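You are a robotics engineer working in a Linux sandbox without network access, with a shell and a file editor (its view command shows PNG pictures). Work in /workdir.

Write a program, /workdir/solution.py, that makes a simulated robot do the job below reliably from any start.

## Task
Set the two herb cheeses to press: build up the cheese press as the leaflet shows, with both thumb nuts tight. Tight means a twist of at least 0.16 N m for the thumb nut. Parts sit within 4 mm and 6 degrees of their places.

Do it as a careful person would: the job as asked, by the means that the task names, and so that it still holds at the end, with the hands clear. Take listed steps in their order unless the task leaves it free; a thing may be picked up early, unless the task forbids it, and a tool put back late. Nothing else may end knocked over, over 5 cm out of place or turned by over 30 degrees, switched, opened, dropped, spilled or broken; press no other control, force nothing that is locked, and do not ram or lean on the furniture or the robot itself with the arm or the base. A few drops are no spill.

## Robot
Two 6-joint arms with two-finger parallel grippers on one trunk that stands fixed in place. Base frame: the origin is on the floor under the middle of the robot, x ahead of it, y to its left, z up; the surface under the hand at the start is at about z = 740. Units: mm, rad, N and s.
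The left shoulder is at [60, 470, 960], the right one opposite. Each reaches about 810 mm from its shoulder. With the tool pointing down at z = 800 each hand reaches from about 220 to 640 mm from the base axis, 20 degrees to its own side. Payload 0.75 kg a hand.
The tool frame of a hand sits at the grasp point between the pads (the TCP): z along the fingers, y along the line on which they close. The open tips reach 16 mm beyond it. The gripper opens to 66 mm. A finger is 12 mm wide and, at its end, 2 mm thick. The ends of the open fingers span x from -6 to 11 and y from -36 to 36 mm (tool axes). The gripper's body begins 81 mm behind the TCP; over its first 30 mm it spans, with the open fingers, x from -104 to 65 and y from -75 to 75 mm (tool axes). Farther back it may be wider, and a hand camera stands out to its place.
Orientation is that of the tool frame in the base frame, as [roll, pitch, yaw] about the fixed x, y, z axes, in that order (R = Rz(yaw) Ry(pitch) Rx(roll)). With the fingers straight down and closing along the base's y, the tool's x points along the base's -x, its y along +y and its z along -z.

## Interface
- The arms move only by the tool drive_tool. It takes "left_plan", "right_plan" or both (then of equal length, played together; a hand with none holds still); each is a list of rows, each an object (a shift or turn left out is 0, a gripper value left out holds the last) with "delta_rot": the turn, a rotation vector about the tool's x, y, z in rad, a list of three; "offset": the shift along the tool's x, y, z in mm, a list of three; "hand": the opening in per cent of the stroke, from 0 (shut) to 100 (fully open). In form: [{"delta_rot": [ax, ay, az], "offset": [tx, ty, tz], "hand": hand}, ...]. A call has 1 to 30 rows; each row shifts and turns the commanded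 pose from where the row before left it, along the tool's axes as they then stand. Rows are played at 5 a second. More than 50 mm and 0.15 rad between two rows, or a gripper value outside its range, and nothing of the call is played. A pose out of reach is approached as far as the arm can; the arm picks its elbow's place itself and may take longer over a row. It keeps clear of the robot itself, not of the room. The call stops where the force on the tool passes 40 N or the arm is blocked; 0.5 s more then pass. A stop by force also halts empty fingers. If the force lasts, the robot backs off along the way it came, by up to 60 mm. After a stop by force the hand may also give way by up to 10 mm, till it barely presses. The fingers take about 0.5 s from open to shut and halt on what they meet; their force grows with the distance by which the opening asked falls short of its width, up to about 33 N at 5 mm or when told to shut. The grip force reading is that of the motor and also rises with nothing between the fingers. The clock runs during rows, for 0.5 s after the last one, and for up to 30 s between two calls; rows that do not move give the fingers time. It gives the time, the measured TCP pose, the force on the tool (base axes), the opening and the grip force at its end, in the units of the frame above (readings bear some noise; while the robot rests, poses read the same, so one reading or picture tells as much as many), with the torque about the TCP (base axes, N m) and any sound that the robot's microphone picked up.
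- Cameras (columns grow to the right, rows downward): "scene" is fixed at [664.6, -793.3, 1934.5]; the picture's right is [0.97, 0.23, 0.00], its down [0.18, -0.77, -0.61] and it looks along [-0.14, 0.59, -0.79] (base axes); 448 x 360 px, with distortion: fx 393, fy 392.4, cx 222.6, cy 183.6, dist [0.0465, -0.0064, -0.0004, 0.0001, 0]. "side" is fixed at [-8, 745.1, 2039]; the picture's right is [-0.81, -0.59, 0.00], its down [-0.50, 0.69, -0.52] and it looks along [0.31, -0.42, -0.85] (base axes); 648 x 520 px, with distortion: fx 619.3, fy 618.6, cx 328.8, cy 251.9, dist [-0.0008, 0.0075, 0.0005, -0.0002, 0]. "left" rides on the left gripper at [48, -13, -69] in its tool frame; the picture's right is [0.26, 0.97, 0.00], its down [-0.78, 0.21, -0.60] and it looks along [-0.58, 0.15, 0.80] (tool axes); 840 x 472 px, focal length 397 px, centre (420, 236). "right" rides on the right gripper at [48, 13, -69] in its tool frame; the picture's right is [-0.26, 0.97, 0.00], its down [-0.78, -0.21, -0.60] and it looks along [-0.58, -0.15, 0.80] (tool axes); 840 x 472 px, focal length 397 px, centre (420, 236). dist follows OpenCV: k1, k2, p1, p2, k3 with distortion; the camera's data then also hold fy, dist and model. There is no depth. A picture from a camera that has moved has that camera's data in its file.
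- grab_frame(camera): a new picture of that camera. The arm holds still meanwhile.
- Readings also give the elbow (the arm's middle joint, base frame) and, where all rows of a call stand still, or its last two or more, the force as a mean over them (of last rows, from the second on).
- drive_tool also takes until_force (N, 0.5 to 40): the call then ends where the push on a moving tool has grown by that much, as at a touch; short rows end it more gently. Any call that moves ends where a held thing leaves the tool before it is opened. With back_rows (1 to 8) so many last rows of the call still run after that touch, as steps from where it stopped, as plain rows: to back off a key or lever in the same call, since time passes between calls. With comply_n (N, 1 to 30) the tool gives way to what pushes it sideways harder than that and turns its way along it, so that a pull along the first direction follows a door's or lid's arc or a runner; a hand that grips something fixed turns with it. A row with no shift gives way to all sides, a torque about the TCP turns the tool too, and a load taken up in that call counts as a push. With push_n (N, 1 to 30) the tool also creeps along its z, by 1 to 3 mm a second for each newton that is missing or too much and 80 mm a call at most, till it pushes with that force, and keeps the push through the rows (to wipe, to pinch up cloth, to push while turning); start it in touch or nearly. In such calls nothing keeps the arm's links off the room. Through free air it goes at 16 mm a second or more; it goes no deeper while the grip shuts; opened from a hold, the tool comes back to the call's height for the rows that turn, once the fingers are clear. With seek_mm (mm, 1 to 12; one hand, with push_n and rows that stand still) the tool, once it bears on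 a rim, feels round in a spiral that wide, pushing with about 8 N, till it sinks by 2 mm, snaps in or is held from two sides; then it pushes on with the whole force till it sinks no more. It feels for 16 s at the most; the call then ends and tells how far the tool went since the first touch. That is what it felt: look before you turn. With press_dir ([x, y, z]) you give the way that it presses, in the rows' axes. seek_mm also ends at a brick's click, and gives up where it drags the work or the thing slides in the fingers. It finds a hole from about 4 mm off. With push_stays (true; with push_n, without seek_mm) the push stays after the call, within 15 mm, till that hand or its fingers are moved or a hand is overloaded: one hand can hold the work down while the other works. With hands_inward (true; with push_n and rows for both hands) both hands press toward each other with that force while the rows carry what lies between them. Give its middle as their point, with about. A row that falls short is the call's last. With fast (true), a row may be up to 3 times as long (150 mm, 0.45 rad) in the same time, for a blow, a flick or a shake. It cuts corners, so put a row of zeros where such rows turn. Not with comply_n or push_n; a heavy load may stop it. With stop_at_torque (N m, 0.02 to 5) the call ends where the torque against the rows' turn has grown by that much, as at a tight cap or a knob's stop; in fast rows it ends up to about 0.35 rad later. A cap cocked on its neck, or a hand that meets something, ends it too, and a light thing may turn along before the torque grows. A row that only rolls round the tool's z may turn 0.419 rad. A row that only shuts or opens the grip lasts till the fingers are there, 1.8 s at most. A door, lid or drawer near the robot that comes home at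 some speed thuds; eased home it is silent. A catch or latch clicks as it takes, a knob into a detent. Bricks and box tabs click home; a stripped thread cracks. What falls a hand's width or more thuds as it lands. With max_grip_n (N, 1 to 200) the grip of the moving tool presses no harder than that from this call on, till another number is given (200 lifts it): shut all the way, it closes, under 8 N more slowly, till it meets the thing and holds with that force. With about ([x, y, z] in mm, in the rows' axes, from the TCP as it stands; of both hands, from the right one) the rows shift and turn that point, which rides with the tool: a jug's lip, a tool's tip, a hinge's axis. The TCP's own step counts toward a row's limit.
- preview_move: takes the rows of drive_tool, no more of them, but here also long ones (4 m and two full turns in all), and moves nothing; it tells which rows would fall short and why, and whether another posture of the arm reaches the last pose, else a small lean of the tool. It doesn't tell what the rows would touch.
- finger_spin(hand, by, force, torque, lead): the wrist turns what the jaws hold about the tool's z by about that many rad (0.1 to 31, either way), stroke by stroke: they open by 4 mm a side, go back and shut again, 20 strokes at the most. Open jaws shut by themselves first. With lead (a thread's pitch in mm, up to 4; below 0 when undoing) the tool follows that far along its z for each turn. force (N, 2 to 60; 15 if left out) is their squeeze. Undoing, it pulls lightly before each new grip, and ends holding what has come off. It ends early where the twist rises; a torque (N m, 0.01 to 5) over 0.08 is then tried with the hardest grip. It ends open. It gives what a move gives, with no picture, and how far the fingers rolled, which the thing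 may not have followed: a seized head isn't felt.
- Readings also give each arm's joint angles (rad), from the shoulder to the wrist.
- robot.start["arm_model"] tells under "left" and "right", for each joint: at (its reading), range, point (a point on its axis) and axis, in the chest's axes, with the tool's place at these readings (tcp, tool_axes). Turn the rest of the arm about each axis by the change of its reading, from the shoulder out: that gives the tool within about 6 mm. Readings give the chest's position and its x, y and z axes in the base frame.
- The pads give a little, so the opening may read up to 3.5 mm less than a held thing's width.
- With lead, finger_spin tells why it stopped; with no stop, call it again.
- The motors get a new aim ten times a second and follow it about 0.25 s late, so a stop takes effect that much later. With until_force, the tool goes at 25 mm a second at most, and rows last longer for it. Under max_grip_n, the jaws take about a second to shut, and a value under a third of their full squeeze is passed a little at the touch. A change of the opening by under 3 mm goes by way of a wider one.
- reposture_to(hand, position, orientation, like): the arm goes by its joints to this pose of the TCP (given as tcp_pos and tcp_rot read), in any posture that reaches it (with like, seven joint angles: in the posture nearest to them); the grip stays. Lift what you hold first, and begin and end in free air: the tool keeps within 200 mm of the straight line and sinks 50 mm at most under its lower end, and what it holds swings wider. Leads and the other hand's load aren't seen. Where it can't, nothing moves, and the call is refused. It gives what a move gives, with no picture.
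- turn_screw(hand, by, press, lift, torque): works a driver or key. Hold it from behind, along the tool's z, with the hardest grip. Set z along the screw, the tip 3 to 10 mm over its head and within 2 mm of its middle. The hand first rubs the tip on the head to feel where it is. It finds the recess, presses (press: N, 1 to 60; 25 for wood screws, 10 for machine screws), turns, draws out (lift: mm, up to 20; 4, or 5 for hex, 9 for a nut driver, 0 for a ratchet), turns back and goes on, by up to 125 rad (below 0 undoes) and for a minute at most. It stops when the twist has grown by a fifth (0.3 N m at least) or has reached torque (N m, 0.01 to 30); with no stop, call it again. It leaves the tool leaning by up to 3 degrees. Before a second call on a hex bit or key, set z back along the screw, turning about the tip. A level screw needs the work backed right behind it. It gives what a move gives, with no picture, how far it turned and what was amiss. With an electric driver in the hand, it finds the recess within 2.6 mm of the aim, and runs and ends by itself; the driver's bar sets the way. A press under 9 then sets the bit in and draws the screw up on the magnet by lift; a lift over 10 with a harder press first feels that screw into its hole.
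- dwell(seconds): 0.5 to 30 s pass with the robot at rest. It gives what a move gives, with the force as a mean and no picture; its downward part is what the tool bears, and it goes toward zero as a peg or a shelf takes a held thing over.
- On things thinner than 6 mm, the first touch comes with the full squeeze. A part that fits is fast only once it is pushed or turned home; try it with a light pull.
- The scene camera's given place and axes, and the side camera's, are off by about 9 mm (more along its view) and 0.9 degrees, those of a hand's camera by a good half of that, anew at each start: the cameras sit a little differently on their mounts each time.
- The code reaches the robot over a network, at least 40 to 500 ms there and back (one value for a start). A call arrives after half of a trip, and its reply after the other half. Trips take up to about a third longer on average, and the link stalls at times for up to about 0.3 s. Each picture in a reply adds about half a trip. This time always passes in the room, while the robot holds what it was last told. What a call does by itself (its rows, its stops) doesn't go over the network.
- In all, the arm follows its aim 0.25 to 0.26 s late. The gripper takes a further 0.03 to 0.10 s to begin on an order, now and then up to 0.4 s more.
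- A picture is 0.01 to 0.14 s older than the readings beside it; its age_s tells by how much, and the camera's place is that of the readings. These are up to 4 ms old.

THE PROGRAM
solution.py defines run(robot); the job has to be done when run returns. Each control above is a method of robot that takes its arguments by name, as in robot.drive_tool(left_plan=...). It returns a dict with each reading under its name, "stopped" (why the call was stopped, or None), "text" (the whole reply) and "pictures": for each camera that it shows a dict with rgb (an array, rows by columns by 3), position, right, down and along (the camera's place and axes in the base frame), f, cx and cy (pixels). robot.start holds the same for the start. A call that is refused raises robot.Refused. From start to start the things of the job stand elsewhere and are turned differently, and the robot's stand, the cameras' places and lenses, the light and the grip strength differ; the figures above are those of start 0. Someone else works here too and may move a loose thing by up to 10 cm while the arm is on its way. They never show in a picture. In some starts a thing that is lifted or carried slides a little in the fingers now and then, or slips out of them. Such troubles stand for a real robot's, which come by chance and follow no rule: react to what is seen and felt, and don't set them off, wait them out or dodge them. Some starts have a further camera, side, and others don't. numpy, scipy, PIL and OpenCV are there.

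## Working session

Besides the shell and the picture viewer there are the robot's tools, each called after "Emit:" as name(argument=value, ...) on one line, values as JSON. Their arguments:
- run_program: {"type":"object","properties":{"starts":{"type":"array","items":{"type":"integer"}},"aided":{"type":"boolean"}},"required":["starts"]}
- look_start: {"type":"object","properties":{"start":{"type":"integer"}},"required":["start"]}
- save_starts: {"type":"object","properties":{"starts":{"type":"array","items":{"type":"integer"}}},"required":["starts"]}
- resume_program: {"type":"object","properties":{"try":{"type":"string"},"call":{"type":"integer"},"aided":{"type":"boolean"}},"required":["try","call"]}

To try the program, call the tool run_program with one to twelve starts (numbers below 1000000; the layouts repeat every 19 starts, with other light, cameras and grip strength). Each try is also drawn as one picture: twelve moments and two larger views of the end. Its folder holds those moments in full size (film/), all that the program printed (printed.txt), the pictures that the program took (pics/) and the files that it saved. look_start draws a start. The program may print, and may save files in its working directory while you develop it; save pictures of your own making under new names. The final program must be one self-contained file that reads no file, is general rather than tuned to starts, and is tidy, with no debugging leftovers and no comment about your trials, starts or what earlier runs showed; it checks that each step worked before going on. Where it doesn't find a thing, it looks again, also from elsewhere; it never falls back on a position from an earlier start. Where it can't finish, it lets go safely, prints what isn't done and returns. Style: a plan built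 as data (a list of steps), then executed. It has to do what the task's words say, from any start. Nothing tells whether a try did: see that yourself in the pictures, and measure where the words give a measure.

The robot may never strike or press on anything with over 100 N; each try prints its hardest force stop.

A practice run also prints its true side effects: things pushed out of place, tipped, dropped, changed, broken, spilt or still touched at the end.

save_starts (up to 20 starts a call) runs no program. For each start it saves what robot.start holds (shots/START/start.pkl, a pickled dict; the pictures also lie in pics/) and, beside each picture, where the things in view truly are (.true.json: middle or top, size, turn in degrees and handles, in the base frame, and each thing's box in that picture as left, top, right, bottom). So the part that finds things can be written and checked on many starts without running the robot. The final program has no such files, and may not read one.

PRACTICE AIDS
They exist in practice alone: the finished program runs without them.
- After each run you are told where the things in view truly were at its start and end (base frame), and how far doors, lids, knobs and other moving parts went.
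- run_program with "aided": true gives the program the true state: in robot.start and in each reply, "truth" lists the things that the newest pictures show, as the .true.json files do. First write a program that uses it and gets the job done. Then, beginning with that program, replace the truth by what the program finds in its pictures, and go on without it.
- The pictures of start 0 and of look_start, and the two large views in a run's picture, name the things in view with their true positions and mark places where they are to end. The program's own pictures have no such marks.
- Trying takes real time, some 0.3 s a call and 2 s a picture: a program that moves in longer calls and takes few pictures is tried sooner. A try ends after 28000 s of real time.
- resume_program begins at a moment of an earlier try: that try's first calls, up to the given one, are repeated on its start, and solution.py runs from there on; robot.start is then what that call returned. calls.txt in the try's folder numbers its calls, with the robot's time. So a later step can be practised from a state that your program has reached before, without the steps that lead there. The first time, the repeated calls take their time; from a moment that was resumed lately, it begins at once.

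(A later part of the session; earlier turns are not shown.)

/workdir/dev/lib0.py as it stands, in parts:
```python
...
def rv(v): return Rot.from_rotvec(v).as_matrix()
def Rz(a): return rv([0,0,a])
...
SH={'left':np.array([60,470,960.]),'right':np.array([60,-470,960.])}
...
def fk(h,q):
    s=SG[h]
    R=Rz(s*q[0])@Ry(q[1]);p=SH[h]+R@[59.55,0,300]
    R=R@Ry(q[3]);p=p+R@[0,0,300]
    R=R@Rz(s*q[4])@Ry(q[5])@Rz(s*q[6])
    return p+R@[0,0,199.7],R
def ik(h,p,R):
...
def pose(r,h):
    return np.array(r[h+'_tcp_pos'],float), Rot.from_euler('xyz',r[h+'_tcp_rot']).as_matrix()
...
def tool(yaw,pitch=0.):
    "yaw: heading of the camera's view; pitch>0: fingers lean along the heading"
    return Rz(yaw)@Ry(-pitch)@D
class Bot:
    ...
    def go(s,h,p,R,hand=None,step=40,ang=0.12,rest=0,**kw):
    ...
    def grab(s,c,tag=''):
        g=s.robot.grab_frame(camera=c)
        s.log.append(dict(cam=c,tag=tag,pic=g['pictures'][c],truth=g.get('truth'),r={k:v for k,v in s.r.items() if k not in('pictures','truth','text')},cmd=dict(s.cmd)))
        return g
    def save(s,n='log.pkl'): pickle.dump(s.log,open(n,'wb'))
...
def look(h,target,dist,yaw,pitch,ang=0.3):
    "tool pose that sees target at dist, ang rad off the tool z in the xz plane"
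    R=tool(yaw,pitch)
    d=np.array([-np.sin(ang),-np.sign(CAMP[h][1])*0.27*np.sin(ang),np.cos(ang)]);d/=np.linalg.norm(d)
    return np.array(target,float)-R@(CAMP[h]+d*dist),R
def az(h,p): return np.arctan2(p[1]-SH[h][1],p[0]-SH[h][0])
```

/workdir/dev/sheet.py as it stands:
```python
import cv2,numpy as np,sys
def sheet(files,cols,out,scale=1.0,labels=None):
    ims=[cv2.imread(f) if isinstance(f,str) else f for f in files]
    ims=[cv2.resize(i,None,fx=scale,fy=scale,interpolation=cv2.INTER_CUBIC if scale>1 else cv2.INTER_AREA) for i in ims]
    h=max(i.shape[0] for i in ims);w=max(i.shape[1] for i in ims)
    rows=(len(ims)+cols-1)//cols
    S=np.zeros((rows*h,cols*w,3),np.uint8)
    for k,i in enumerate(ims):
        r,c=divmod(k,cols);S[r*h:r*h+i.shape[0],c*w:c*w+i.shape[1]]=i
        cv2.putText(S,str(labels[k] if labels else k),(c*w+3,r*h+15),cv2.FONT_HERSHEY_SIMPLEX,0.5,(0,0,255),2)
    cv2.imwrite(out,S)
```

View /workdir/view/a.png

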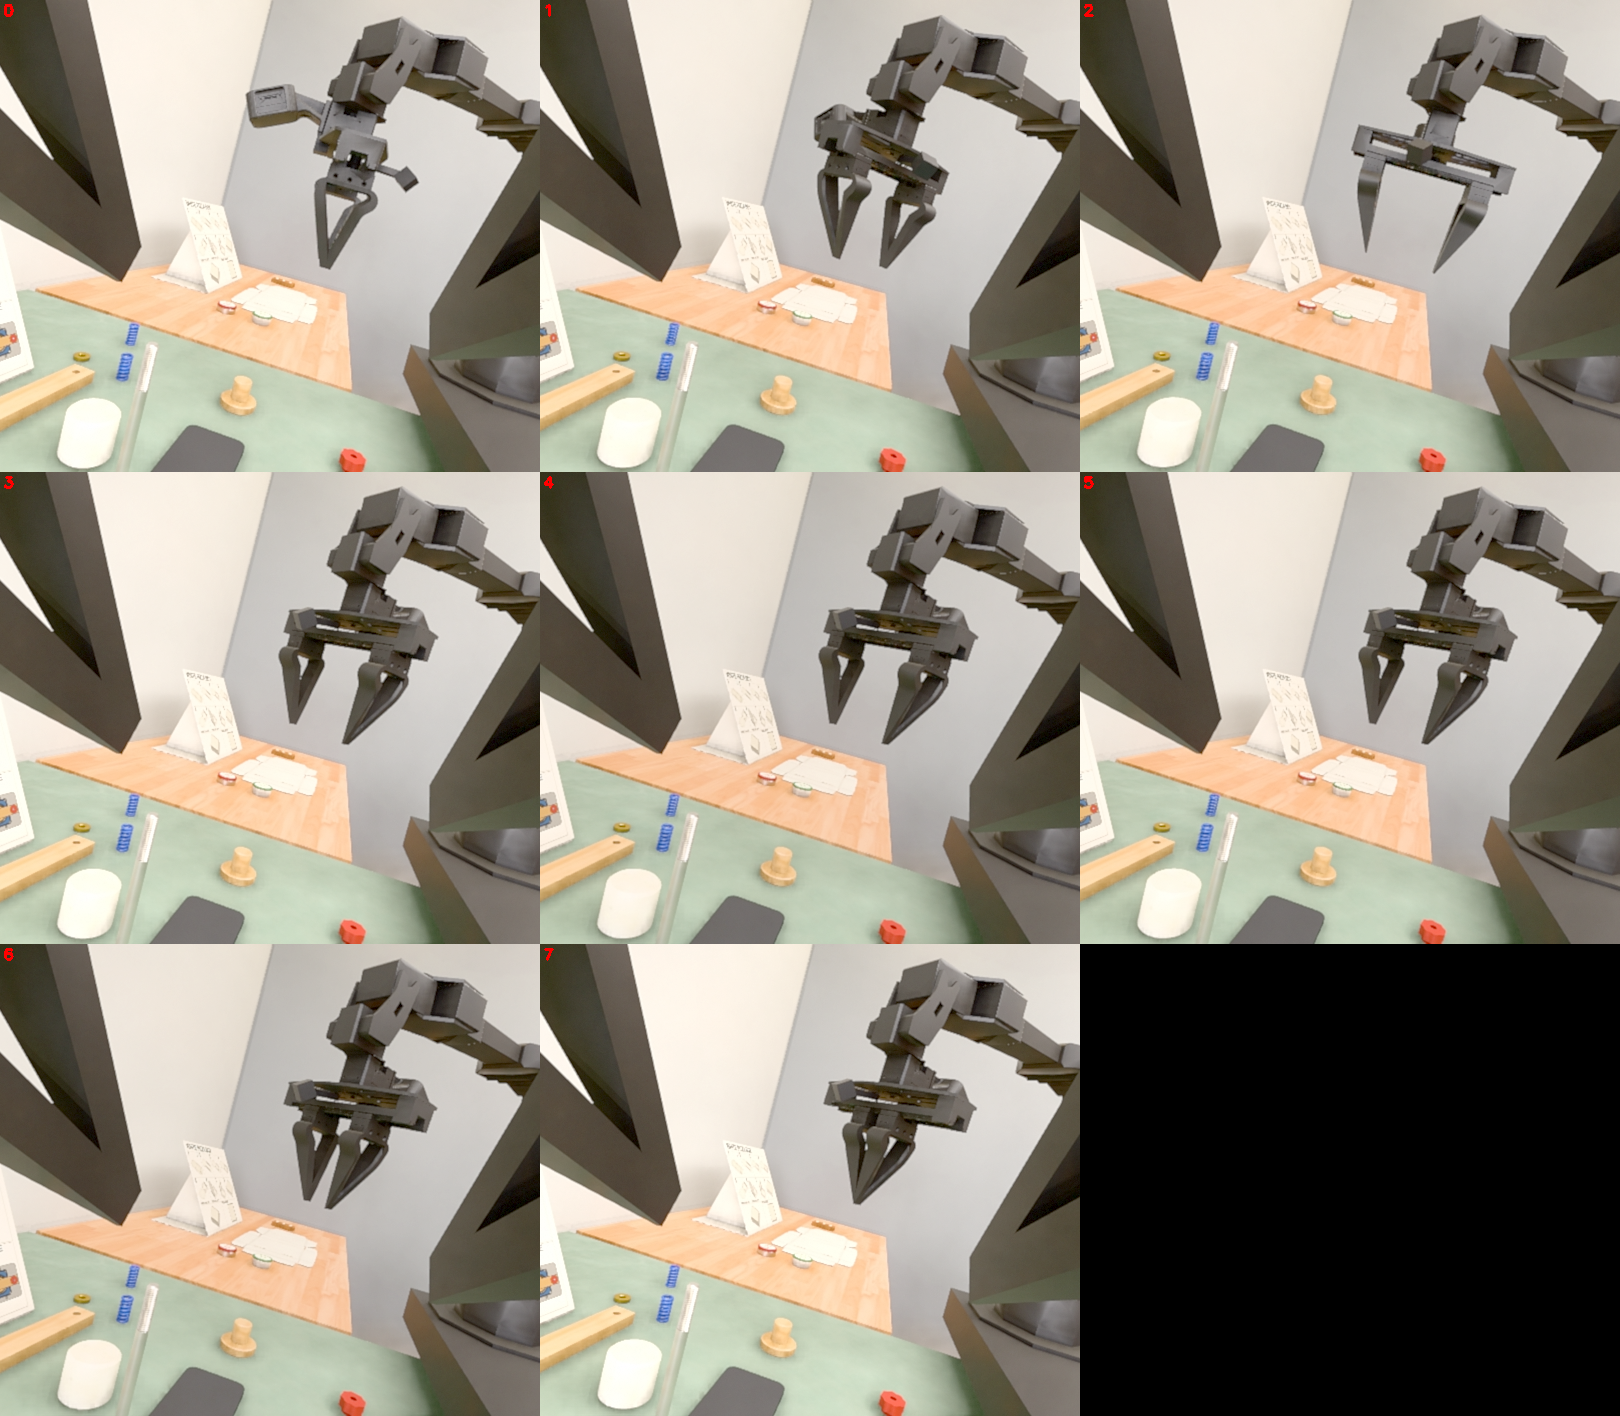

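View /workdir/view/b.png

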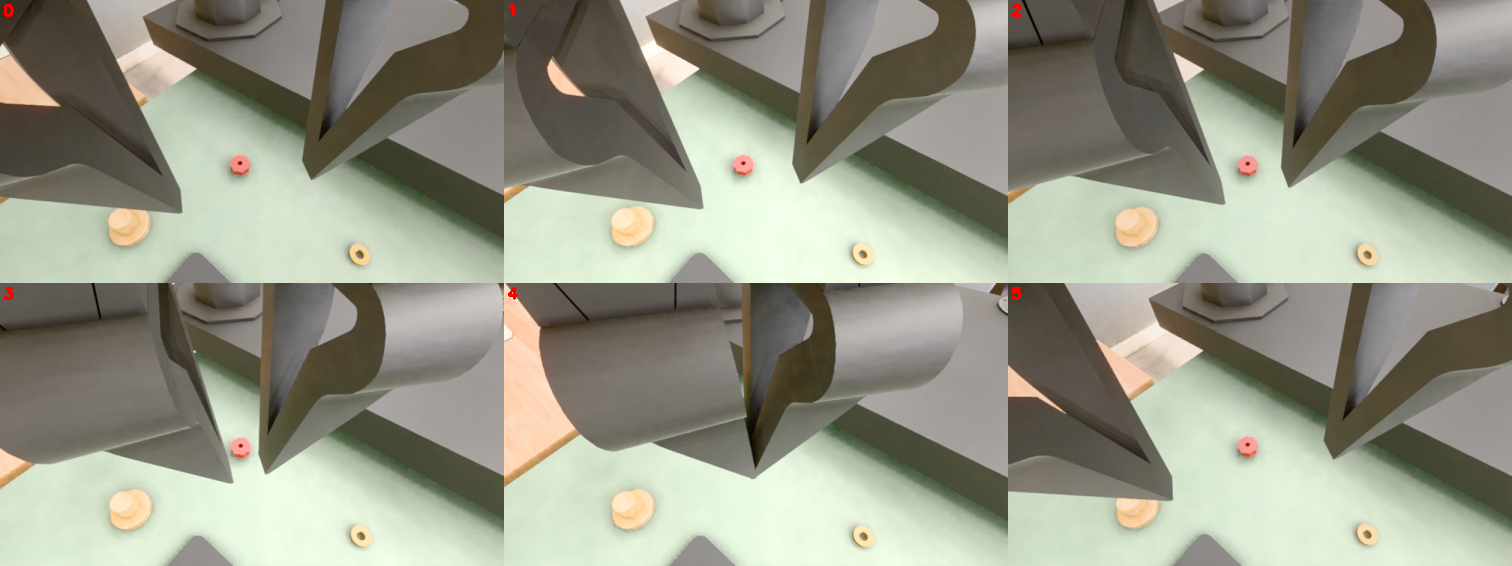

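```bash
cd /workdir/dev; cat > vis0.py <<'E'
import numpy as np, cv2, pickle
from scipy.spatial import ConvexHull
from lib0 import *
def ring(r,z,c=(0,0),n=40):
    a=np.arange(n)*2*np.pi/n
    return np.c_[c[0]+r*np.cos(a),c[1]+r*np.sin(a),np.full(n,z)]
def rrect(a,b,r,z,c=(0,0)):
    t=np.linspace(0,np.pi/2,5);o=[]
    for k,(sx,sy) in enumerate([(1,1),(-1,1),(-1,-1),(1,-1)]):
        o.append(np.c_[c[0]+sx*(a/2-r)+r*np.cos(t+k*np.pi/2),c[1]+sy*(b/2-r)+r*np.sin(t+k*np.pi/2),np.full(5,z)])
    return np.vstack(o)
class Solid:
    def __init__(s,V,tag=''):
        H=ConvexHull(V);s.V=V;s.eq=H.equations;s.tag=tag
        E=[]
        for i,nb in enumerate(H.neighbors):
            for k,j in enumerate(nb):
                if j>i and s.eq[i,:3]@s.eq[j,:3]<0.99999: E.append((*np.delete(H.simplices[i],k),i,j))
        s.E=np.array(E);s.pl=np.unique(s.eq.round(4),axis=0)
    def outline(s,eye):
        f=s.eq[:,:3]@eye+s.eq[:,3]>0
        E=s.E[f[s.E[:,2]]!=f[s.E[:,3]]]
        return s.V[E[:,0]],s.V[E[:,1]],s.eq[E[:,2],:3]+s.eq[E[:,3],:3]
    def hides(s,eye,X):
        a=s.pl[:,:3]@eye+s.pl[:,3]+0.05;d=(X-eye)@s.pl[:,:3].T
        with np.errstate(all='ignore'): t=-a/d
        t0=np.where(d<0,t,-np.inf).max(1);t1=np.where(d>0,t,np.inf).min(1)
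        return (t0<t1)&(t0<1.002)&(t1>0)
def cyl(r,z0,z1,ch=0.3,c=(0,0),tag='',n=40):
    return Solid(np.vstack([ring(r-ch,z0,c,n),ring(r,z0+ch,c,n),ring(r,z1-ch,c,n),ring(r-ch,z1,c,n)]),tag)
def box(a,b,r,z0,z1,c=(0,0),tag='',ch=0.1):
    return Solid(np.vstack([rrect(a-2*ch,b-2*ch,r-ch,z0,c),rrect(a,b,r,z0+ch,c),rrect(a,b,r,z1-ch,c),rrect(a-2*ch,b-2*ch,r-ch,z1,c)]),tag)
def models():
  return {
 'base':[box(250,120,10,0,10,ch=1)]+[cyl(4,16,181,1,(x,0),'rod',20) for x in(-108,108)],
 'tray':[box(170,90,6,0,22,ch=0.8)],
 'grid':[box(160,80,6,0,6,ch=0.8)]+[cyl(35,6,11,1,(x,0),'x') for x in(-40,40)]+[box(8,30,2,6,34,tag='x')],
 'mould':[cyl(30,0,60,0.8)],
 'cheese':[cyl(25.5,0,46,3)],
 'follower':[cyl(26,0,10,1.5),cyl(12,10,40,1.5)],
 'bar':[box(244,32,0.6,0,16,ch=0.5)],
 'spring':[cyl(8.7,0,36,1)],
 'washer':[cyl(12,0,6,0.3)],
 'nut':[cyl(15.3,0,18,0.5)],
 'slate':[box(160,75,10,0,8,ch=0.8)]}
M=models()
class Cam:
    def __init__(s,pic):
        s.p=np.array(pic['position'],float);R=np.c_[pic['right'],pic['down'],pic['along']]
        U,_,V=np.linalg.svd(R);s.R=U@V;s.f=pic['f'];s.c=np.array([pic['cx']-.5,pic['cy']-.5]);s.rgb=pic['rgb']
        s.img=cv2.GaussianBlur(s.rgb.astype(np.float32),(0,0),0.7)
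        s.dark=cv2.dilate(cv2.morphologyEx((s.img.max(2)<60).astype(np.uint8),cv2.MORPH_OPEN,np.ones((9,9))),np.ones((11,11)))
    def proj(s,X):
        v=(X-s.p)@s.R;return v[:,:2]/v[:,2:]*s.f+s.c,v[:,2]
def samples(cam,o,objs,gap=4):
    eye=o['R'].T@(cam.p-o['p']);out=[]
    for S in M[o['k']]:
        if S.tag=='x':continue
        A,B,N=S.outline(eye)
        a,za=cam.proj(A@o['R'].T+o['p']);b,zb=cam.proj(B@o['R'].T+o['p'])
        ok=(za>20)&(zb>20)
        if not ok.any(): continue
        A,B,N,a,b=A[ok],B[ok],N[ok],a[ok],b[ok]
        L=np.minimum(np.linalg.norm(b-a,axis=1),1000);c=np.r_[0,np.cumsum(L)];t=np.arange(gap/2,c[-1],gap)
        i=np.searchsorted(c,t)-1;X=A[i]+(B-A)[i]*((t-c[i])/L[i])[:,None]
        d=(b-a)[i];n=np.c_[d[:,1],-d[:,0]];n/=np.linalg.norm(n,axis=1)[:,None]
        m=np.cross((B-A)[i],X-eye);m*=np.sign((m*N[i]).sum(1))[:,None];m/=np.linalg.norm(m,axis=1)[:,None]
        W=X@o['R'].T+o['p'];u,z=cam.proj(W);u2,_=cam.proj(W+m@o['R'].T*0.1)
        n*=np.sign(((u2-u)*n).sum(1))[:,None]
        ok=(u[:,0]>4)&(u[:,0]<835)&(u[:,1]>4)&(u[:,1]<467)
        W,u,n,m=W[ok],u[ok],n[ok],m[ok]
        ok=cam.dark[u[:,1].astype(int),u[:,0].astype(int)]==0 if o['k']!='slate' else np.zeros(len(u),bool)
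        for q in objs:
            e=q['R'].T@(cam.p-q['p']);Y=(W-q['p'])@q['R']
            for T in M[q['k']]:
                if T is S and q is o: continue
                if ok.any(): ok[ok]=~T.hides(e,Y[ok])
        out.append((W[ok],u[ok],n[ok],(m@o['R'].T)[ok]))
    if not out: return None
    return [np.vstack(x) for x in zip(*out)]
def search(cam,u,n,w):
    t=np.arange(-w-1,w+1.01,0.5,dtype=np.float32)
    g=(u[:,None]+n[:,None]*t[None,:,None]).astype(np.float32)
    P=cv2.remap(cam.img,g[...,0],g[...,1],cv2.INTER_LINEAR,borderMode=cv2.BORDER_REPLICATE)
    D=P[:,2:]-P[:,:-2];G=np.linalg.norm(D-0.6*D.mean(2,keepdims=True),axis=2);t=t[1:-1]
    k=(G*np.exp(-0.5*(t/w)**2))[:,1:-1].argmax(1)+1;i=np.arange(len(u))
    a,b,c=G[i,k-1],G[i,k],G[i,k+1]
    return t[k]+0.5*np.clip(0.5*(a-c)/np.minimum(a-2*b+c,-1e-6),-1,1),(b>2.5)&(b>=a)&(b>=c)
def grad(cam,W,n):
    v=(W-cam.p)@cam.R
    g=np.c_[n,-(n*v[:,:2]).sum(1)/v[:,2]]*(cam.f/v[:,2:])
    return g@cam.R.T
def truth_objs(T):
    o=[]
    for t in T:
        k=t['name'].split()[-1]
        if k in M: o.append(dict(k=k,p=np.array([*t['centre'][:2],t['foot_top_z'][0]],float),R=Rz(np.radians(t['yaw'])),tilt=t['tilt']))
    return o
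def fitcam(cam,objs,ws=(30,20,14,10,6,4,3,3,2,2)):
    p0,R0=cam.p.copy(),cam.R.copy()
    for w in ws:
        J=[];r=[];Wt=[]
        for o in objs:
            s=samples(cam,o,objs)
            if s is None or len(s[0])==0: continue
            W,u,n,m=s;d,ok=search(cam,u,n,w);g=grad(cam,W,n)
            J.append(-np.c_[g,np.cross(W-cam.p,g)][ok]);r.append(d[ok])
        if not J: return None
        J=np.vstack(J);r=np.concatenate(r)
        Pi=np.diag([1/10**2]*3+[1/0.08**2]*3);x0=np.r_[p0-cam.p,Rot.from_matrix(R0@cam.R.T).as_rotvec()]
        x=np.zeros(6)
        for it in range(8):
            wt=1/(1+((r-J@x)/max(w/4,0.6))**2)*0.1/max(w/4,0.6)**2
            H=J.T@(J*wt[:,None])+Pi;x=np.linalg.solve(H,J.T@(wt*r)+Pi@x0)
        cam.p=cam.p+x[:3];cam.R=rv(x[3:])@cam.R
    return H,np.median(abs(r-J@x)),len(r)
def draw(cam,objs,sc=1):
    im=cv2.resize(cam.rgb[...,::-1].copy(),None,fx=sc,fy=sc,interpolation=cv2.INTER_CUBIC)
    for o in objs:
        s=samples(cam,o,objs)
        if s is None: continue
        for u in s[1]: cv2.circle(im,tuple(((u+.5)*sc).astype(int).tolist()),1 if sc>1 else 0,(255,0,255),-1)
    return im
E
cat > t1.py <<'E'
from vis0 import *
from sheet import sheet
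L=pickle.load(open('../runs/005_start0/log.pkl','rb'))
T={}
for l in L:
    for t in l['truth']: T[(t['name'],tuple(t['centre']))]=t
objs=truth_objs(T.values());I=[]
for i,l in enumerate(L):
    c=Cam(l['pic']);p0,R0=c.p.copy(),c.R.copy();h=l['cam'];p,R=pose(l['r'],h)
    r=fitcam(c,objs)
    sd=np.sqrt(np.diag(np.linalg.inv(r[0])))
    print(i,h,R.T@(p0-p),'dp',c.p-p0,'dR',np.degrees(Rot.from_matrix(c.R@R0.T).as_rotvec()),'sd',sd[:3].max().round(1),round(r[1],2),r[2])
    I.append(draw(c,objs))
sheet([I[i] for i in (0,2,4,12,13,16)],2,'../view/a.png')
E
time python3 t1.py
```

```text
0 left [ 46.51 -13.89 -70.11] dp [  2.44   2.15 -11.18] dR [0.71 0.28 2.7 ] sd 0.6 0.26 404
1 left [ 45.82 -14.2  -69.84] dp [ 7.47  0.36 -7.83] dR [-0.85  0.88  2.42] sd 0.5 0.46 346
2 left [ 47.65 -14.73 -70.64] dp [  2.94   0.98 -11.69] dR [0.83 0.19 2.89] sd 0.6 0.29 281
3 left [ 46.02 -13.8  -69.01] dp [ 9.97  0.93 -5.47] dR [-1.69  0.85  1.78] sd 0.6 0.44 392
4 left [ 46.63 -14.14 -71.33] dp [  5.47   3.12 -10.34] dR [0.59 1.32 2.66] sd 1.5 0.2 236
5 left [ 46.37 -14.07 -69.52] dp [ 9.42  0.45 -6.46] dR [-0.8   1.12  2.66] sd 1.0 0.16 207
6 left [ 47.9  -15.05 -70.8 ] dp [  2.35   7.04 -10.52] dR [-0.27  0.28  2.77] sd 0.8 0.22 245
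7 left [ 46.61 -13.78 -68.77] dp [10.55 -2.05 -2.76] dR [-1.53  1.14  2.17] sd 1.5 0.24 170
8 left [ 47.34 -14.24 -70.08] dp [ -1.26   3.28 -12.34] dR [ 0.5  -0.29  2.21] sd 6.7 0.09 140
9 left [ 46.83 -14.17 -70.05] dp [ 7.13  3.55 -9.53] dR [-0.89  0.05  2.88] sd 1.4 0.13 139
10 left [ 48.64 -14.55 -70.6 ] dp [-8.19  1.73 -2.62] dR [ 0.96 -1.83  2.  ] sd 3.7 0.3 75
11 left [ 47.13 -14.42 -69.52] dp [ 1.41  0.86 -0.76] dR [-1.51 -0.22  2.58] sd 2.1 0.23 77
12 left [ 44.81 -13.24 -70.84] dp [  1.25  -1.71 -11.53] dR [0.23 0.02 2.89] sd 0.6 0.39 505
13 left [ 45.95 -12.72 -69.48] dp [ 3.8   2.02 -8.58] dR [-1.03  0.87  1.9 ] sd 0.9 0.23 415
14 left [ 46.3  -15.18 -71.22] dp [ 2.89  7.38 -6.85] dR [-0.57  0.44  2.68] sd 1.0 0.41 418
15 left [ 46.67 -13.53 -70.41] dp [  1.79  -0.69 -10.98] dR [ 1.12 -0.04  2.9 ] sd 1.0 0.25 468
16 left [ 45.85 -13.37 -69.78] dp [  7.35   2.16 -10.41] dR [-1.11  0.76  2.18] sd 0.7 0.27 355
17 left [ 46.13 -13.41 -68.47] dp [2.17 5.02 2.27] dR [-2.49  1.79  0.81] sd 0.5 0.33 201
18 right [ 47.11  13.25 -67.34] dp [ 6.55 -2.03 -0.38] dR [-1.14 -0.5  -0.76] sd 1.0 0.14 147
19 right [ 48.89  13.27 -68.47] dp [3.53 7.88 3.61] dR [-3.49 -0.76 -0.35] sd 0.6 0.2 161
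20 right [ 48.58  13.38 -68.63] dp [-1.46  9.9   3.86] dR [-3.21 -2.14 -0.27] sd 0.8 0.36 113
21 right [ 46.92  13.39 -67.79] dp [ 4.7  -0.19  2.62] dR [ 0.   -1.46  1.2 ] sd 6.6 0.21 29
22 right [ 47.87  13.68 -68.34] dp [4.15 4.36 9.78] dR [-0.65  1.69 -1.33] sd 1.0 0.56 104
23 right [ 48.52  13.3  -68.19] dp [0.29 7.12 6.39] dR [0.36 0.51 0.14] sd 0.6 0.5 113
24 right [ 46.98  13.36 -67.73] dp [10.    5.07  1.9 ] dR [-0.77  2.    3.54] sd 5.4 0.07 88
25 right [ 48.29  13.05 -67.77] dp [-8.91 -6.41 -1.29] dR [ 0.12 -1.29 -0.62] sd 1.6 0.35 123
26 right [ 48.18  12.91 -68.36] dp [-4.8   3.22  1.65] dR [-0.47 -0.4  -2.33] sd 1.7 0.58 145
27 right [ 47.46  13.36 -68.47] dp [-4.    2.84  7.2 ] dR [-2.16 -0.71 -1.02] sd 3.4 0.29 44
28 right [ 48.59  12.91 -68.61] dp [-0.17 -1.26 -5.83] dR [-0.8  -1.09  3.12] sd 1.9 0.4 69
29 right [ 47.86  13.31 -68.64] dp [13.71  1.63 -1.65] dR [-1.22  0.93  2.71] sd 0.6 0.35 149
30 right [ 48.39  13.15 -68.44] dp [-3.03  1.3   0.21] dR [-2.39 -4.49  4.28] sd 0.4 0.1 261
31 right [ 47.51  12.99 -69.08] dp [ 2.49 -1.88  5.24] dR [-2.   -1.41  4.23] sd 1.9 0.07 126
32 right [ 48.63  13.31 -68.52] dp [-0.52  4.32 -1.1 ] dR [-1.61  0.71  1.25] sd 3.0 0.46 62
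real	0m13.686s
user	0m13.503s
sys	0m0.184s
```

View /workdir/view/a.png

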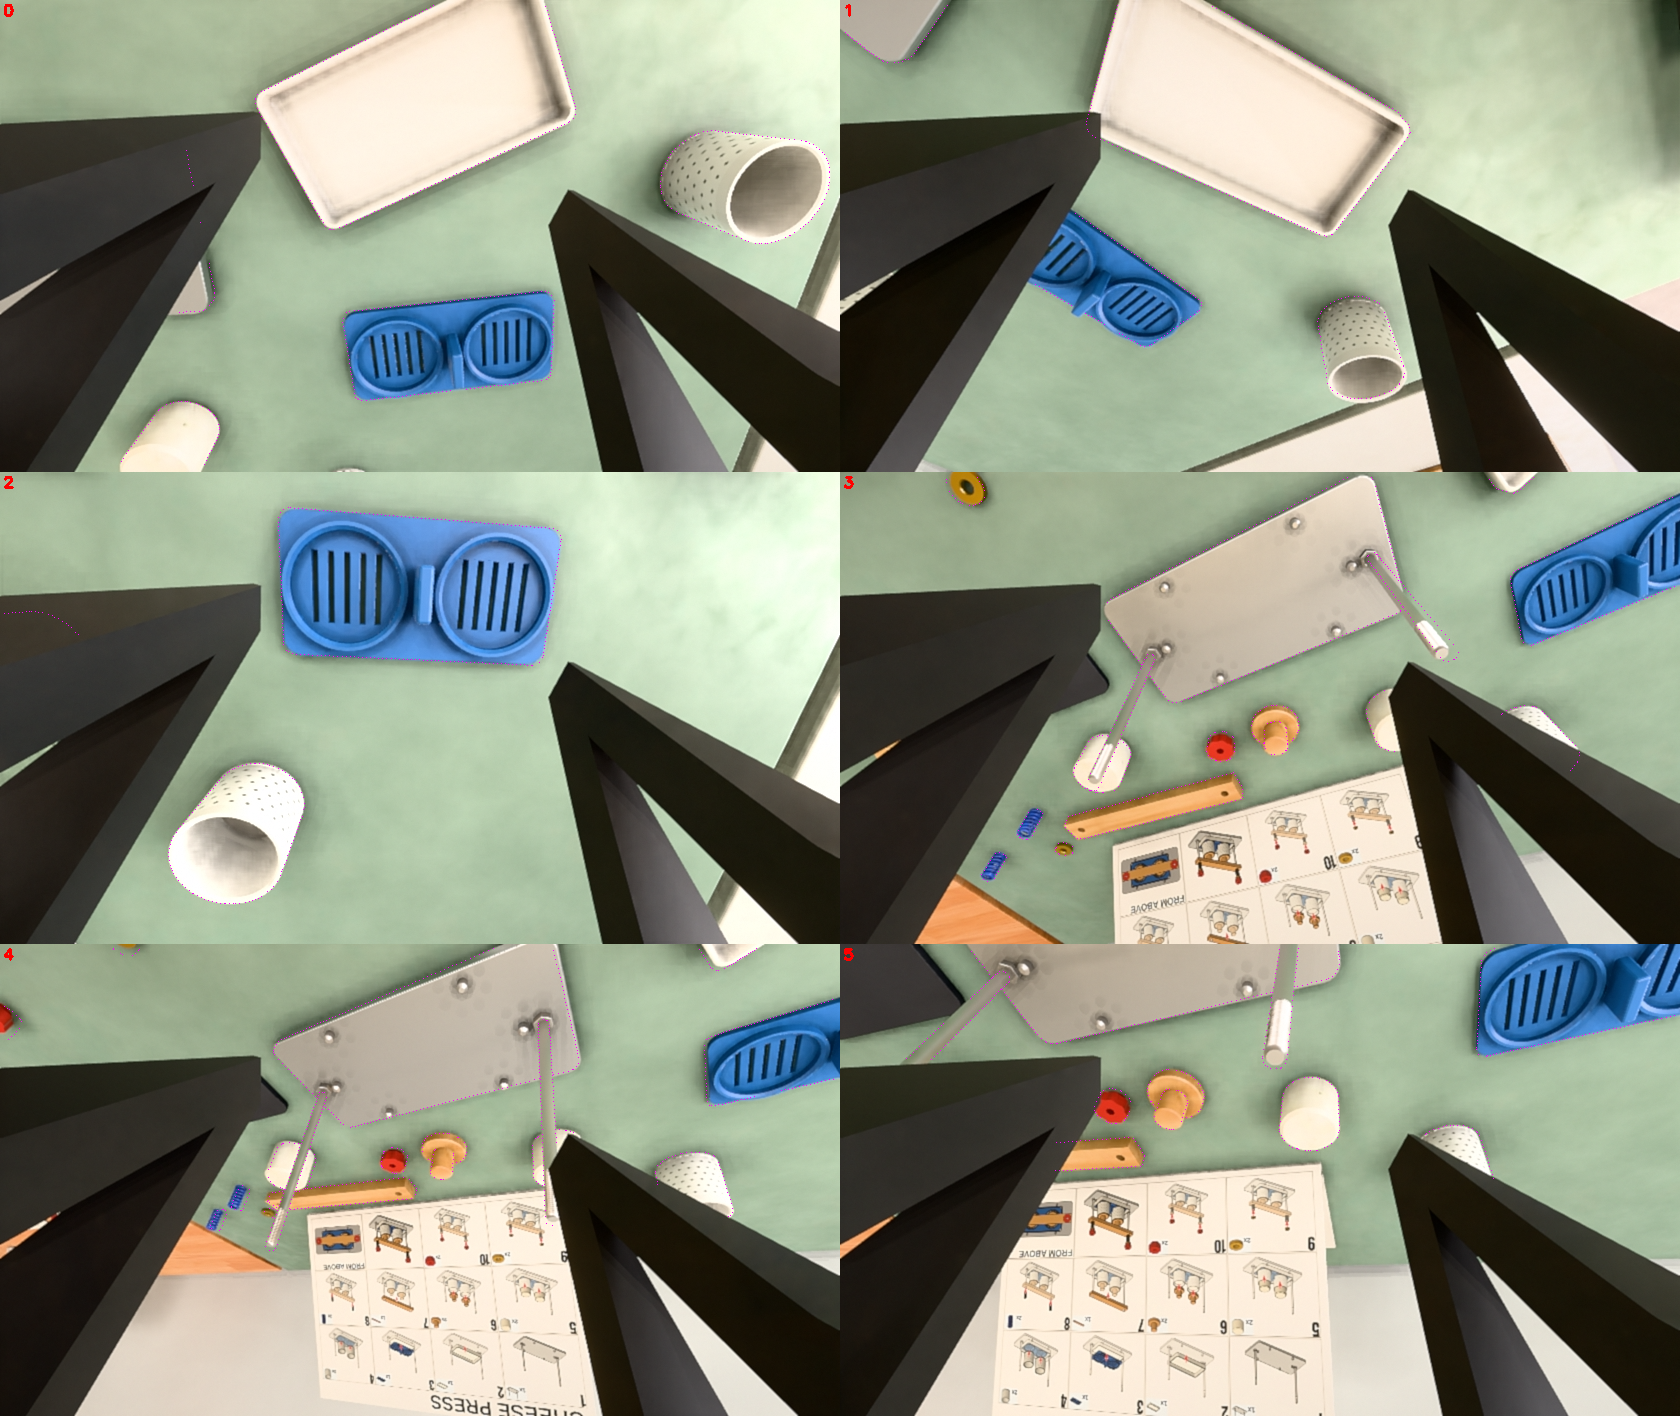

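```bash
cd /workdir/dev; cat > t2.py <<'E'
from vis0 import *
from sheet import sheet
sheet([f'../shots/{i}/pics/000_{h}.png' for i in range(1,19) for h in ('left','right')],6,'../view/a.png',0.38,[f'{i}{h}' for i in range(1,19) for h in 'LR'])
L=pickle.load(open('../runs/005_start0/log.pkl','rb'))
for l in L[::3]:
    c=Cam(l['pic']);h=l['cam'];p,R=pose(l['r'],h);p2,R2=fk(h,l['r'][h+'_joint angles'])
    print(h,R.T@(c.p-p),np.degrees(Rot.from_matrix(R.T@c.R).as_rotvec()),p2-p,np.degrees(Rot.from_matrix(R.T@R2).as_rotvec()),l['pic']['age_s'])
E
python3 t2.py
cd ..; cat > solution.py <<'E'
import sys,os
sys.path.insert(0,'/workdir/dev')
from lib0 import *
def run(robot):
    b=Bot(robot);rng=np.random.default_rng(1)
    for h in SH:
        p,R=b.cmd[h];b.go(h,[p[0],p[1],max(p[2],975)],R) if ik(h,np.array([p[0],p[1],975.]),R) is not None else None
        b.go(h,[280,SH[h][1],1000],tool(0))
    for h in SH:
        n=0
        while n<22:
            t=np.array([rng.uniform(400,600),rng.uniform(0,350) if h=='left' else rng.uniform(-450,-50),740])
            p,R=look(h,t,rng.uniform(300,450),az(h,t)+rng.uniform(-1.2,1.2)*(n%2),rng.uniform(-0.3,0.4),0.5)
            q=ik(h,p,R)
            if q is None or q[3]<0.5 or abs(q[5])>2.05 or p[2]<(965 if abs(p[1])<330 else 900) or np.hypot(*(p-SH[h])[:2])<220 or p[0]>560 or p[0]<200:continue
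            if b.cmd[h][0][2]<960: b.go(h,[*b.cmd[h][0][:2],965],b.cmd[h][1])
            if p[2]<960: 
                if b.go(h,[*p[:2],965],R) is None: continue
            b.go(h,p,R,rest=1);b.grab(h);n+=1
            p1=p+rng.normal(size=3)*[12,12,0]
            if n%2==0 and b.go(h,p1,R,rest=1): b.grab(h,'near')
        b.go(h,[*b.cmd[h][0][:2],max(965,b.cmd[h][0][2])],b.cmd[h][1])
        b.go(h,[280,SH[h][1],1000],tool(0))
        for o in (75,50,25,0):
            b.go(h,[280,SH[h][1],1000],tool(0),hand=o,rest=3);b.grab(h,'fing')
    b.save()
E
```

```text
left [ 46.51 -13.89 -70.11] [-31.11 -23.99  72.39] [-0.18 -0.27  0.08] [ 0.08 -0.01  0.09] 0.024
left [ 46.02 -13.8  -69.01] [-31.15 -23.84  72.41] [ 0.18 -0.05  0.52] [-0.01  0.01  0.03] 0.037
left [ 47.9  -15.05 -70.8 ] [-31.16 -23.82  72.32] [-0.01 -0.27  0.  ] [ 0.11  0.05 -0.05] 0.048
left [ 46.83 -14.17 -70.05] [-31.21 -23.87  72.47] [-0.12  0.19 -0.  ] [-0.06  0.03  0.12] 0.042
left [ 44.81 -13.24 -70.84] [-31.07 -23.89  72.4 ] [-0.1  -0.28  0.48] [-0.04 -0.02  0.08] 0.042
left [ 46.67 -13.53 -70.41] [-31.1  -24.    72.37] [0.29 0.2  0.51] [-0.01 -0.06  0.02] 0.042
right [ 47.11  13.25 -67.34] [-25.55 -33.18 100.73] [-0.13 -0.05  0.25] [ 0.01  0.14 -0.1 ] 0.035
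right [ 46.92  13.39 -67.79] [-25.69 -33.31 100.77] [0.04 0.2  0.05] [ 0.03  0.02 -0.02] 0.022
right [ 46.98  13.36 -67.73] [-25.75 -33.27 100.7 ] [-0.69  0.17 -0.28] [ 0.    0.08 -0.18] 0.022
right [ 47.46  13.36 -68.47] [-25.64 -33.27 100.77] [-0.31  0.16 -0.2 ] [-0.04  0.08 -0.03] 0.045
right [ 48.39  13.15 -68.44] [-25.8  -33.21 100.78] [-0.2   0.01 -0.23] [-0.07  0.08 -0.13] 0.045
```

View /workdir/view/a.png

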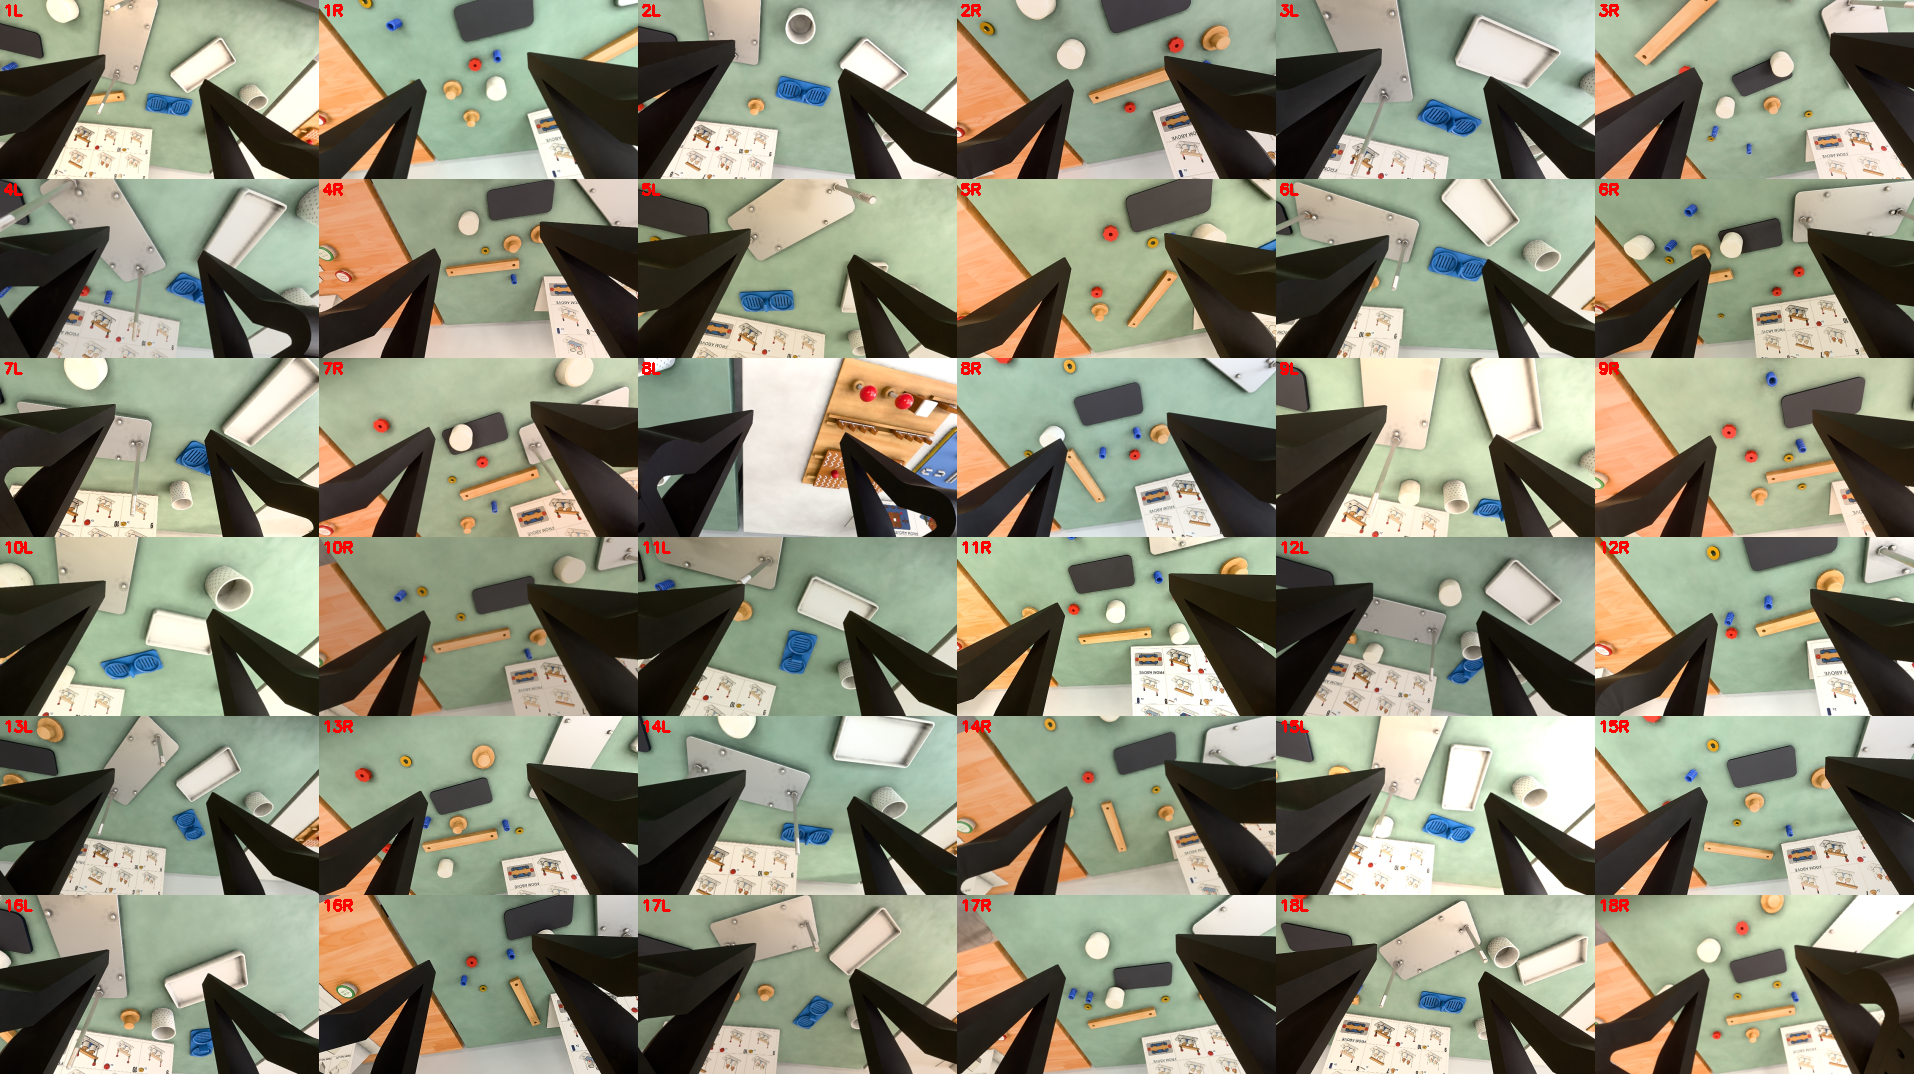

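Emit:
run_program(starts=[0,4,11], aided=true)

```text
start 0: the program ran to its end; ended at 178 s after 170 calls; force stops 0; side effects: none; picture: runs/007_start0/film.png
truly, at the start (base frame, mm): cheese press base middle [462.0, 111.0, 830.0], turned -88.0 degrees; whey tray middle [377.0, 380.0, 751.0], turned 116.0 degrees; draining grid middle [556.0, 411.0, 757.0], turned -84.0 degrees; pressing bar middle [660.0, -122.0, 748.0], turned -93.0 degrees; cheese mould middle [711.0, 325.0, 770.0], turned -90.0 degrees; herb cheese middle [627.0, 200.0, 763.0], turned -71.0 degrees; wooden follower middle [449.0, -313.0, 760.0], turned -93.0 degrees; press spring middle [671.0, -397.0, 758.0], turned -148.0 degrees; cheese mould middle [417.0, 582.0, 770.0], turned 97.0 degrees; herb cheese middle [559.0, -118.0, 763.0], turned 107.0 degrees; wooden follower middle [599.0, 77.0, 760.0], turned 92.0 degrees; press spring middle [615.0, -278.0, 758.0], turned 55.0 degrees; brass washer middle [693.0, -294.0, 743.0], turned -138.0 degrees; thumb nut middle [599.0, 10.0, 749.0], turned -102.0 degrees; thumb nut middle [285.0, -253.0, 749.0], turned 118.0 degrees; cheese slate middle [450.0, -140.0, 744.0], turned -90.0 degrees
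truly, at the end (base frame, mm): cheese press base middle [462.0, 111.0, 830.0], turned -88.0 degrees; whey tray middle [377.0, 380.0, 751.0], turned 116.0 degrees; draining grid middle [556.0, 411.0, 757.0], turned -84.0 degrees; pressing bar middle [660.0, -122.0, 748.0], turned -93.0 degrees; cheese mould middle [711.0, 325.0, 770.0], turned -90.0 degrees; herb cheese middle [627.0, 200.0, 763.0], turned -71.0 degrees; wooden follower middle [449.0, -313.0, 760.0], turned -93.0 degrees; press spring middle [671.0, -397.0, 758.0], turned -148.0 degrees; brass washer middle [288.0, -54.0, 743.0], turned -68.0 degrees; cheese mould middle [417.0, 582.0, 770.0], turned 97.0 degrees; herb cheese middle [559.0, -118.0, 763.0], turned 107.0 degrees; wooden follower middle [599.0, 77.0, 760.0], turned 92.0 degrees; press spring middle [615.0, -278.0, 758.0], turned 55.0 degrees; brass washer middle [693.0, -294.0, 743.0], turned -138.0 degrees; thumb nut middle [599.0, 10.0, 749.0], turned -102.0 degrees; thumb nut middle [285.0, -253.0, 749.0], turned 118.0 degrees
UNREACHABLE left [ 525.78  222.07 1062.97]

start 4: the program ran to its end; ended at 175 s after 170 calls; force stops 0; side effects: none; picture: runs/007_start4/film.png
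truly, at the start (base frame, mm): cheese press base middle [461.0, -50.0, 830.0], turned 42.0 degrees; whey tray middle [401.0, 191.0, 751.0], turned 178.0 degrees; draining grid middle [587.0, 190.0, 757.0], turned -105.0 degrees; pressing bar middle [641.0, -417.0, 748.0], turned 91.0 degrees; cheese mould middle [529.0, 483.0, 770.0], turned -165.0 degrees; herb cheese middle [340.0, -380.0, 763.0], turned 57.0 degrees; wooden follower middle [545.0, -235.0, 760.0], turned -83.0 degrees; press spring middle [657.0, -49.0, 758.0], turned -71.0 degrees; brass washer middle [266.0, -438.0, 743.0], turned 133.0 degrees; cheese mould middle [302.0, 299.0, 770.0], turned -37.0 degrees; herb cheese middle [479.0, -425.0, 763.0], turned -29.0 degrees; wooden follower middle [566.0, -313.0, 760.0], turned 93.0 degrees; press spring middle [697.0, -314.0, 758.0], turned -77.0 degrees; brass washer middle [580.0, -397.0, 743.0], turned 34.0 degrees; thumb nut middle [656.0, -118.0, 749.0], turned -20.0 degrees; thumb nut middle [311.0, -216.0, 749.0], turned 123.0 degrees
truly, at the end (base frame, mm): cheese press base middle [461.0, -50.0, 830.0], turned 42.0 degrees; whey tray middle [401.0, 191.0, 751.0], turned 178.0 degrees; draining grid middle [587.0, 190.0, 757.0], turned -105.0 degrees; pressing bar middle [641.0, -417.0, 748.0], turned 91.0 degrees; cheese mould middle [529.0, 483.0, 770.0], turned -165.0 degrees; herb cheese middle [340.0, -380.0, 763.0], turned 57.0 degrees; wooden follower middle [545.0, -235.0, 760.0], turned -83.0 degrees; press spring middle [657.0, -49.0, 758.0], turned -71.0 degrees; brass washer middle [266.0, -438.0, 743.0], turned 133.0 degrees; cheese mould middle [302.0, 299.0, 770.0], turned -37.0 degrees; herb cheese middle [479.0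, -425.0, 763.0], turned -29.0 degrees; wooden follower middle [566.0, -313.0, 760.0], turned 93.0 degrees; press spring middle [697.0, -314.0, 758.0], turned -77.0 degrees; brass washer middle [580.0, -397.0, 743.0], turned 34.0 degrees; thumb nut middle [656.0, -118.0, 749.0], turned -20.0 degrees; thumb nut middle [311.0, -216.0, 749.0], turned 123.0 degrees
UNREACHABLE left [ 525.78  222.07 1062.97]

start 11: the program ran to its end; ended at 196 s after 170 calls; force stops 0; side effects: none; picture: runs/007_start11/film.png
truly, at the start (base frame, mm): cheese press base middle [356.0, -46.0, 830.0], turned -87.0 degrees; whey tray middle [404.0, 235.0, 751.0], turned -96.0 degrees; draining grid middle [583.0, 191.0, 757.0], turned 3.0 degrees; pressing bar middle [655.0, -302.0, 748.0], turned 91.0 degrees; cheese mould middle [585.0, 357.0, 770.0], turned 177.0 degrees; herb cheese middle [658.0, -98.0, 763.0], turned 74.0 degrees; wooden follower middle [487.0, 16.0, 760.0], turned 140.0 degrees; press spring middle [348.0, -323.0, 758.0], turned 91.0 degrees; brass washer middle [279.0, -378.0, 743.0], turned -150.0 degrees; cheese mould middle [462.0, 439.0, 770.0], turned 60.0 degrees; herb cheese middle [550.0, -272.0, 763.0], turned 175.0 degrees; wooden follower middle [532.0, -544.0, 760.0], turned -180.0 degrees; press spring middle [471.0, -154.0, 758.0], turned 37.0 degrees; brass washer middle [549.0, -463.0, 743.0], turned -7.0 degrees; thumb nut middle [532.0, -102.0, 749.0], turned -152.0 degrees; thumb nut middle [530.0, -396.0, 749.0], turned 90.0 degrees
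truly, at the end (base frame, mm): cheese press base middle [356.0, -46.0, 830.0], turned -87.0 degrees; whey tray middle [404.0, 235.0, 751.0], turned -96.0 degrees; draining grid middle [583.0, 191.0, 757.0], turned 3.0 degrees; pressing bar middle [655.0, -302.0, 748.0], turned 91.0 degrees; cheese mould middle [585.0, 357.0, 770.0], turned 177.0 degrees; herb cheese middle [658.0, -98.0, 763.0], turned 74.0 degrees; wooden follower middle [487.0, 16.0, 760.0], turned 140.0 degrees; press spring middle [348.0, -323.0, 758.0], turned 91.0 degrees; brass washer middle [279.0, -378.0, 743.0], turned -150.0 degrees; cheese mould middle [462.0, 439.0, 770.0], turned 60.0 degrees; herb cheese middle [550.0, -272.0, 763.0], turned 175.0 degrees; wooden follower middle [532.0, -544.0, 760.0], turned -180.0 degrees; press spring middle [471.0, -154.0, 758.0], turned 37.0 degrees; brass washer middle [549.0, -463.0, 743.0], turned -7.0 degrees; thumb nut middle [532.0, -102.0, 749.0], turned -152.0 degrees; thumb nut middle [530.0, -396.0, 749.0], turned 90.0 degrees
UNREACHABLE left [ 525.78  222.07 1062.97]
```

```bash
ls /workdir/runs
```

```text
002_start16
003_start0
004_start0
005_start0
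006_start0
007_start0
007_start11
007_start4
```

```bash
cd /workdir/dev; cat > t3.py <<'E'
from vis0 import *
from sheet import sheet
L=pickle.load(open('../runs/007_start11/log.pkl','rb'))
I=[]
for h in SH:
    V=[l for l in L if l['cam']==h]
    S=np.array([l['pic']['rgb'].max(2) for l in V if l['tag']!='fing'])
    I.append(cv2.cvtColor(np.clip(np.percentile(S,85,axis=0)*2,0,255).astype(np.uint8),cv2.COLOR_GRAY2BGR))
    I+= [(255*(l['pic']['rgb'][...,::-1]/255.)**0.6).astype(np.uint8) for l in V if l['tag']=='fing'][1:3]
sheet([I[i] for i in (0,3,1,4,2,5)],2,'../view/a.png')
E
python3 t3.py
```

```text
(no output)
```

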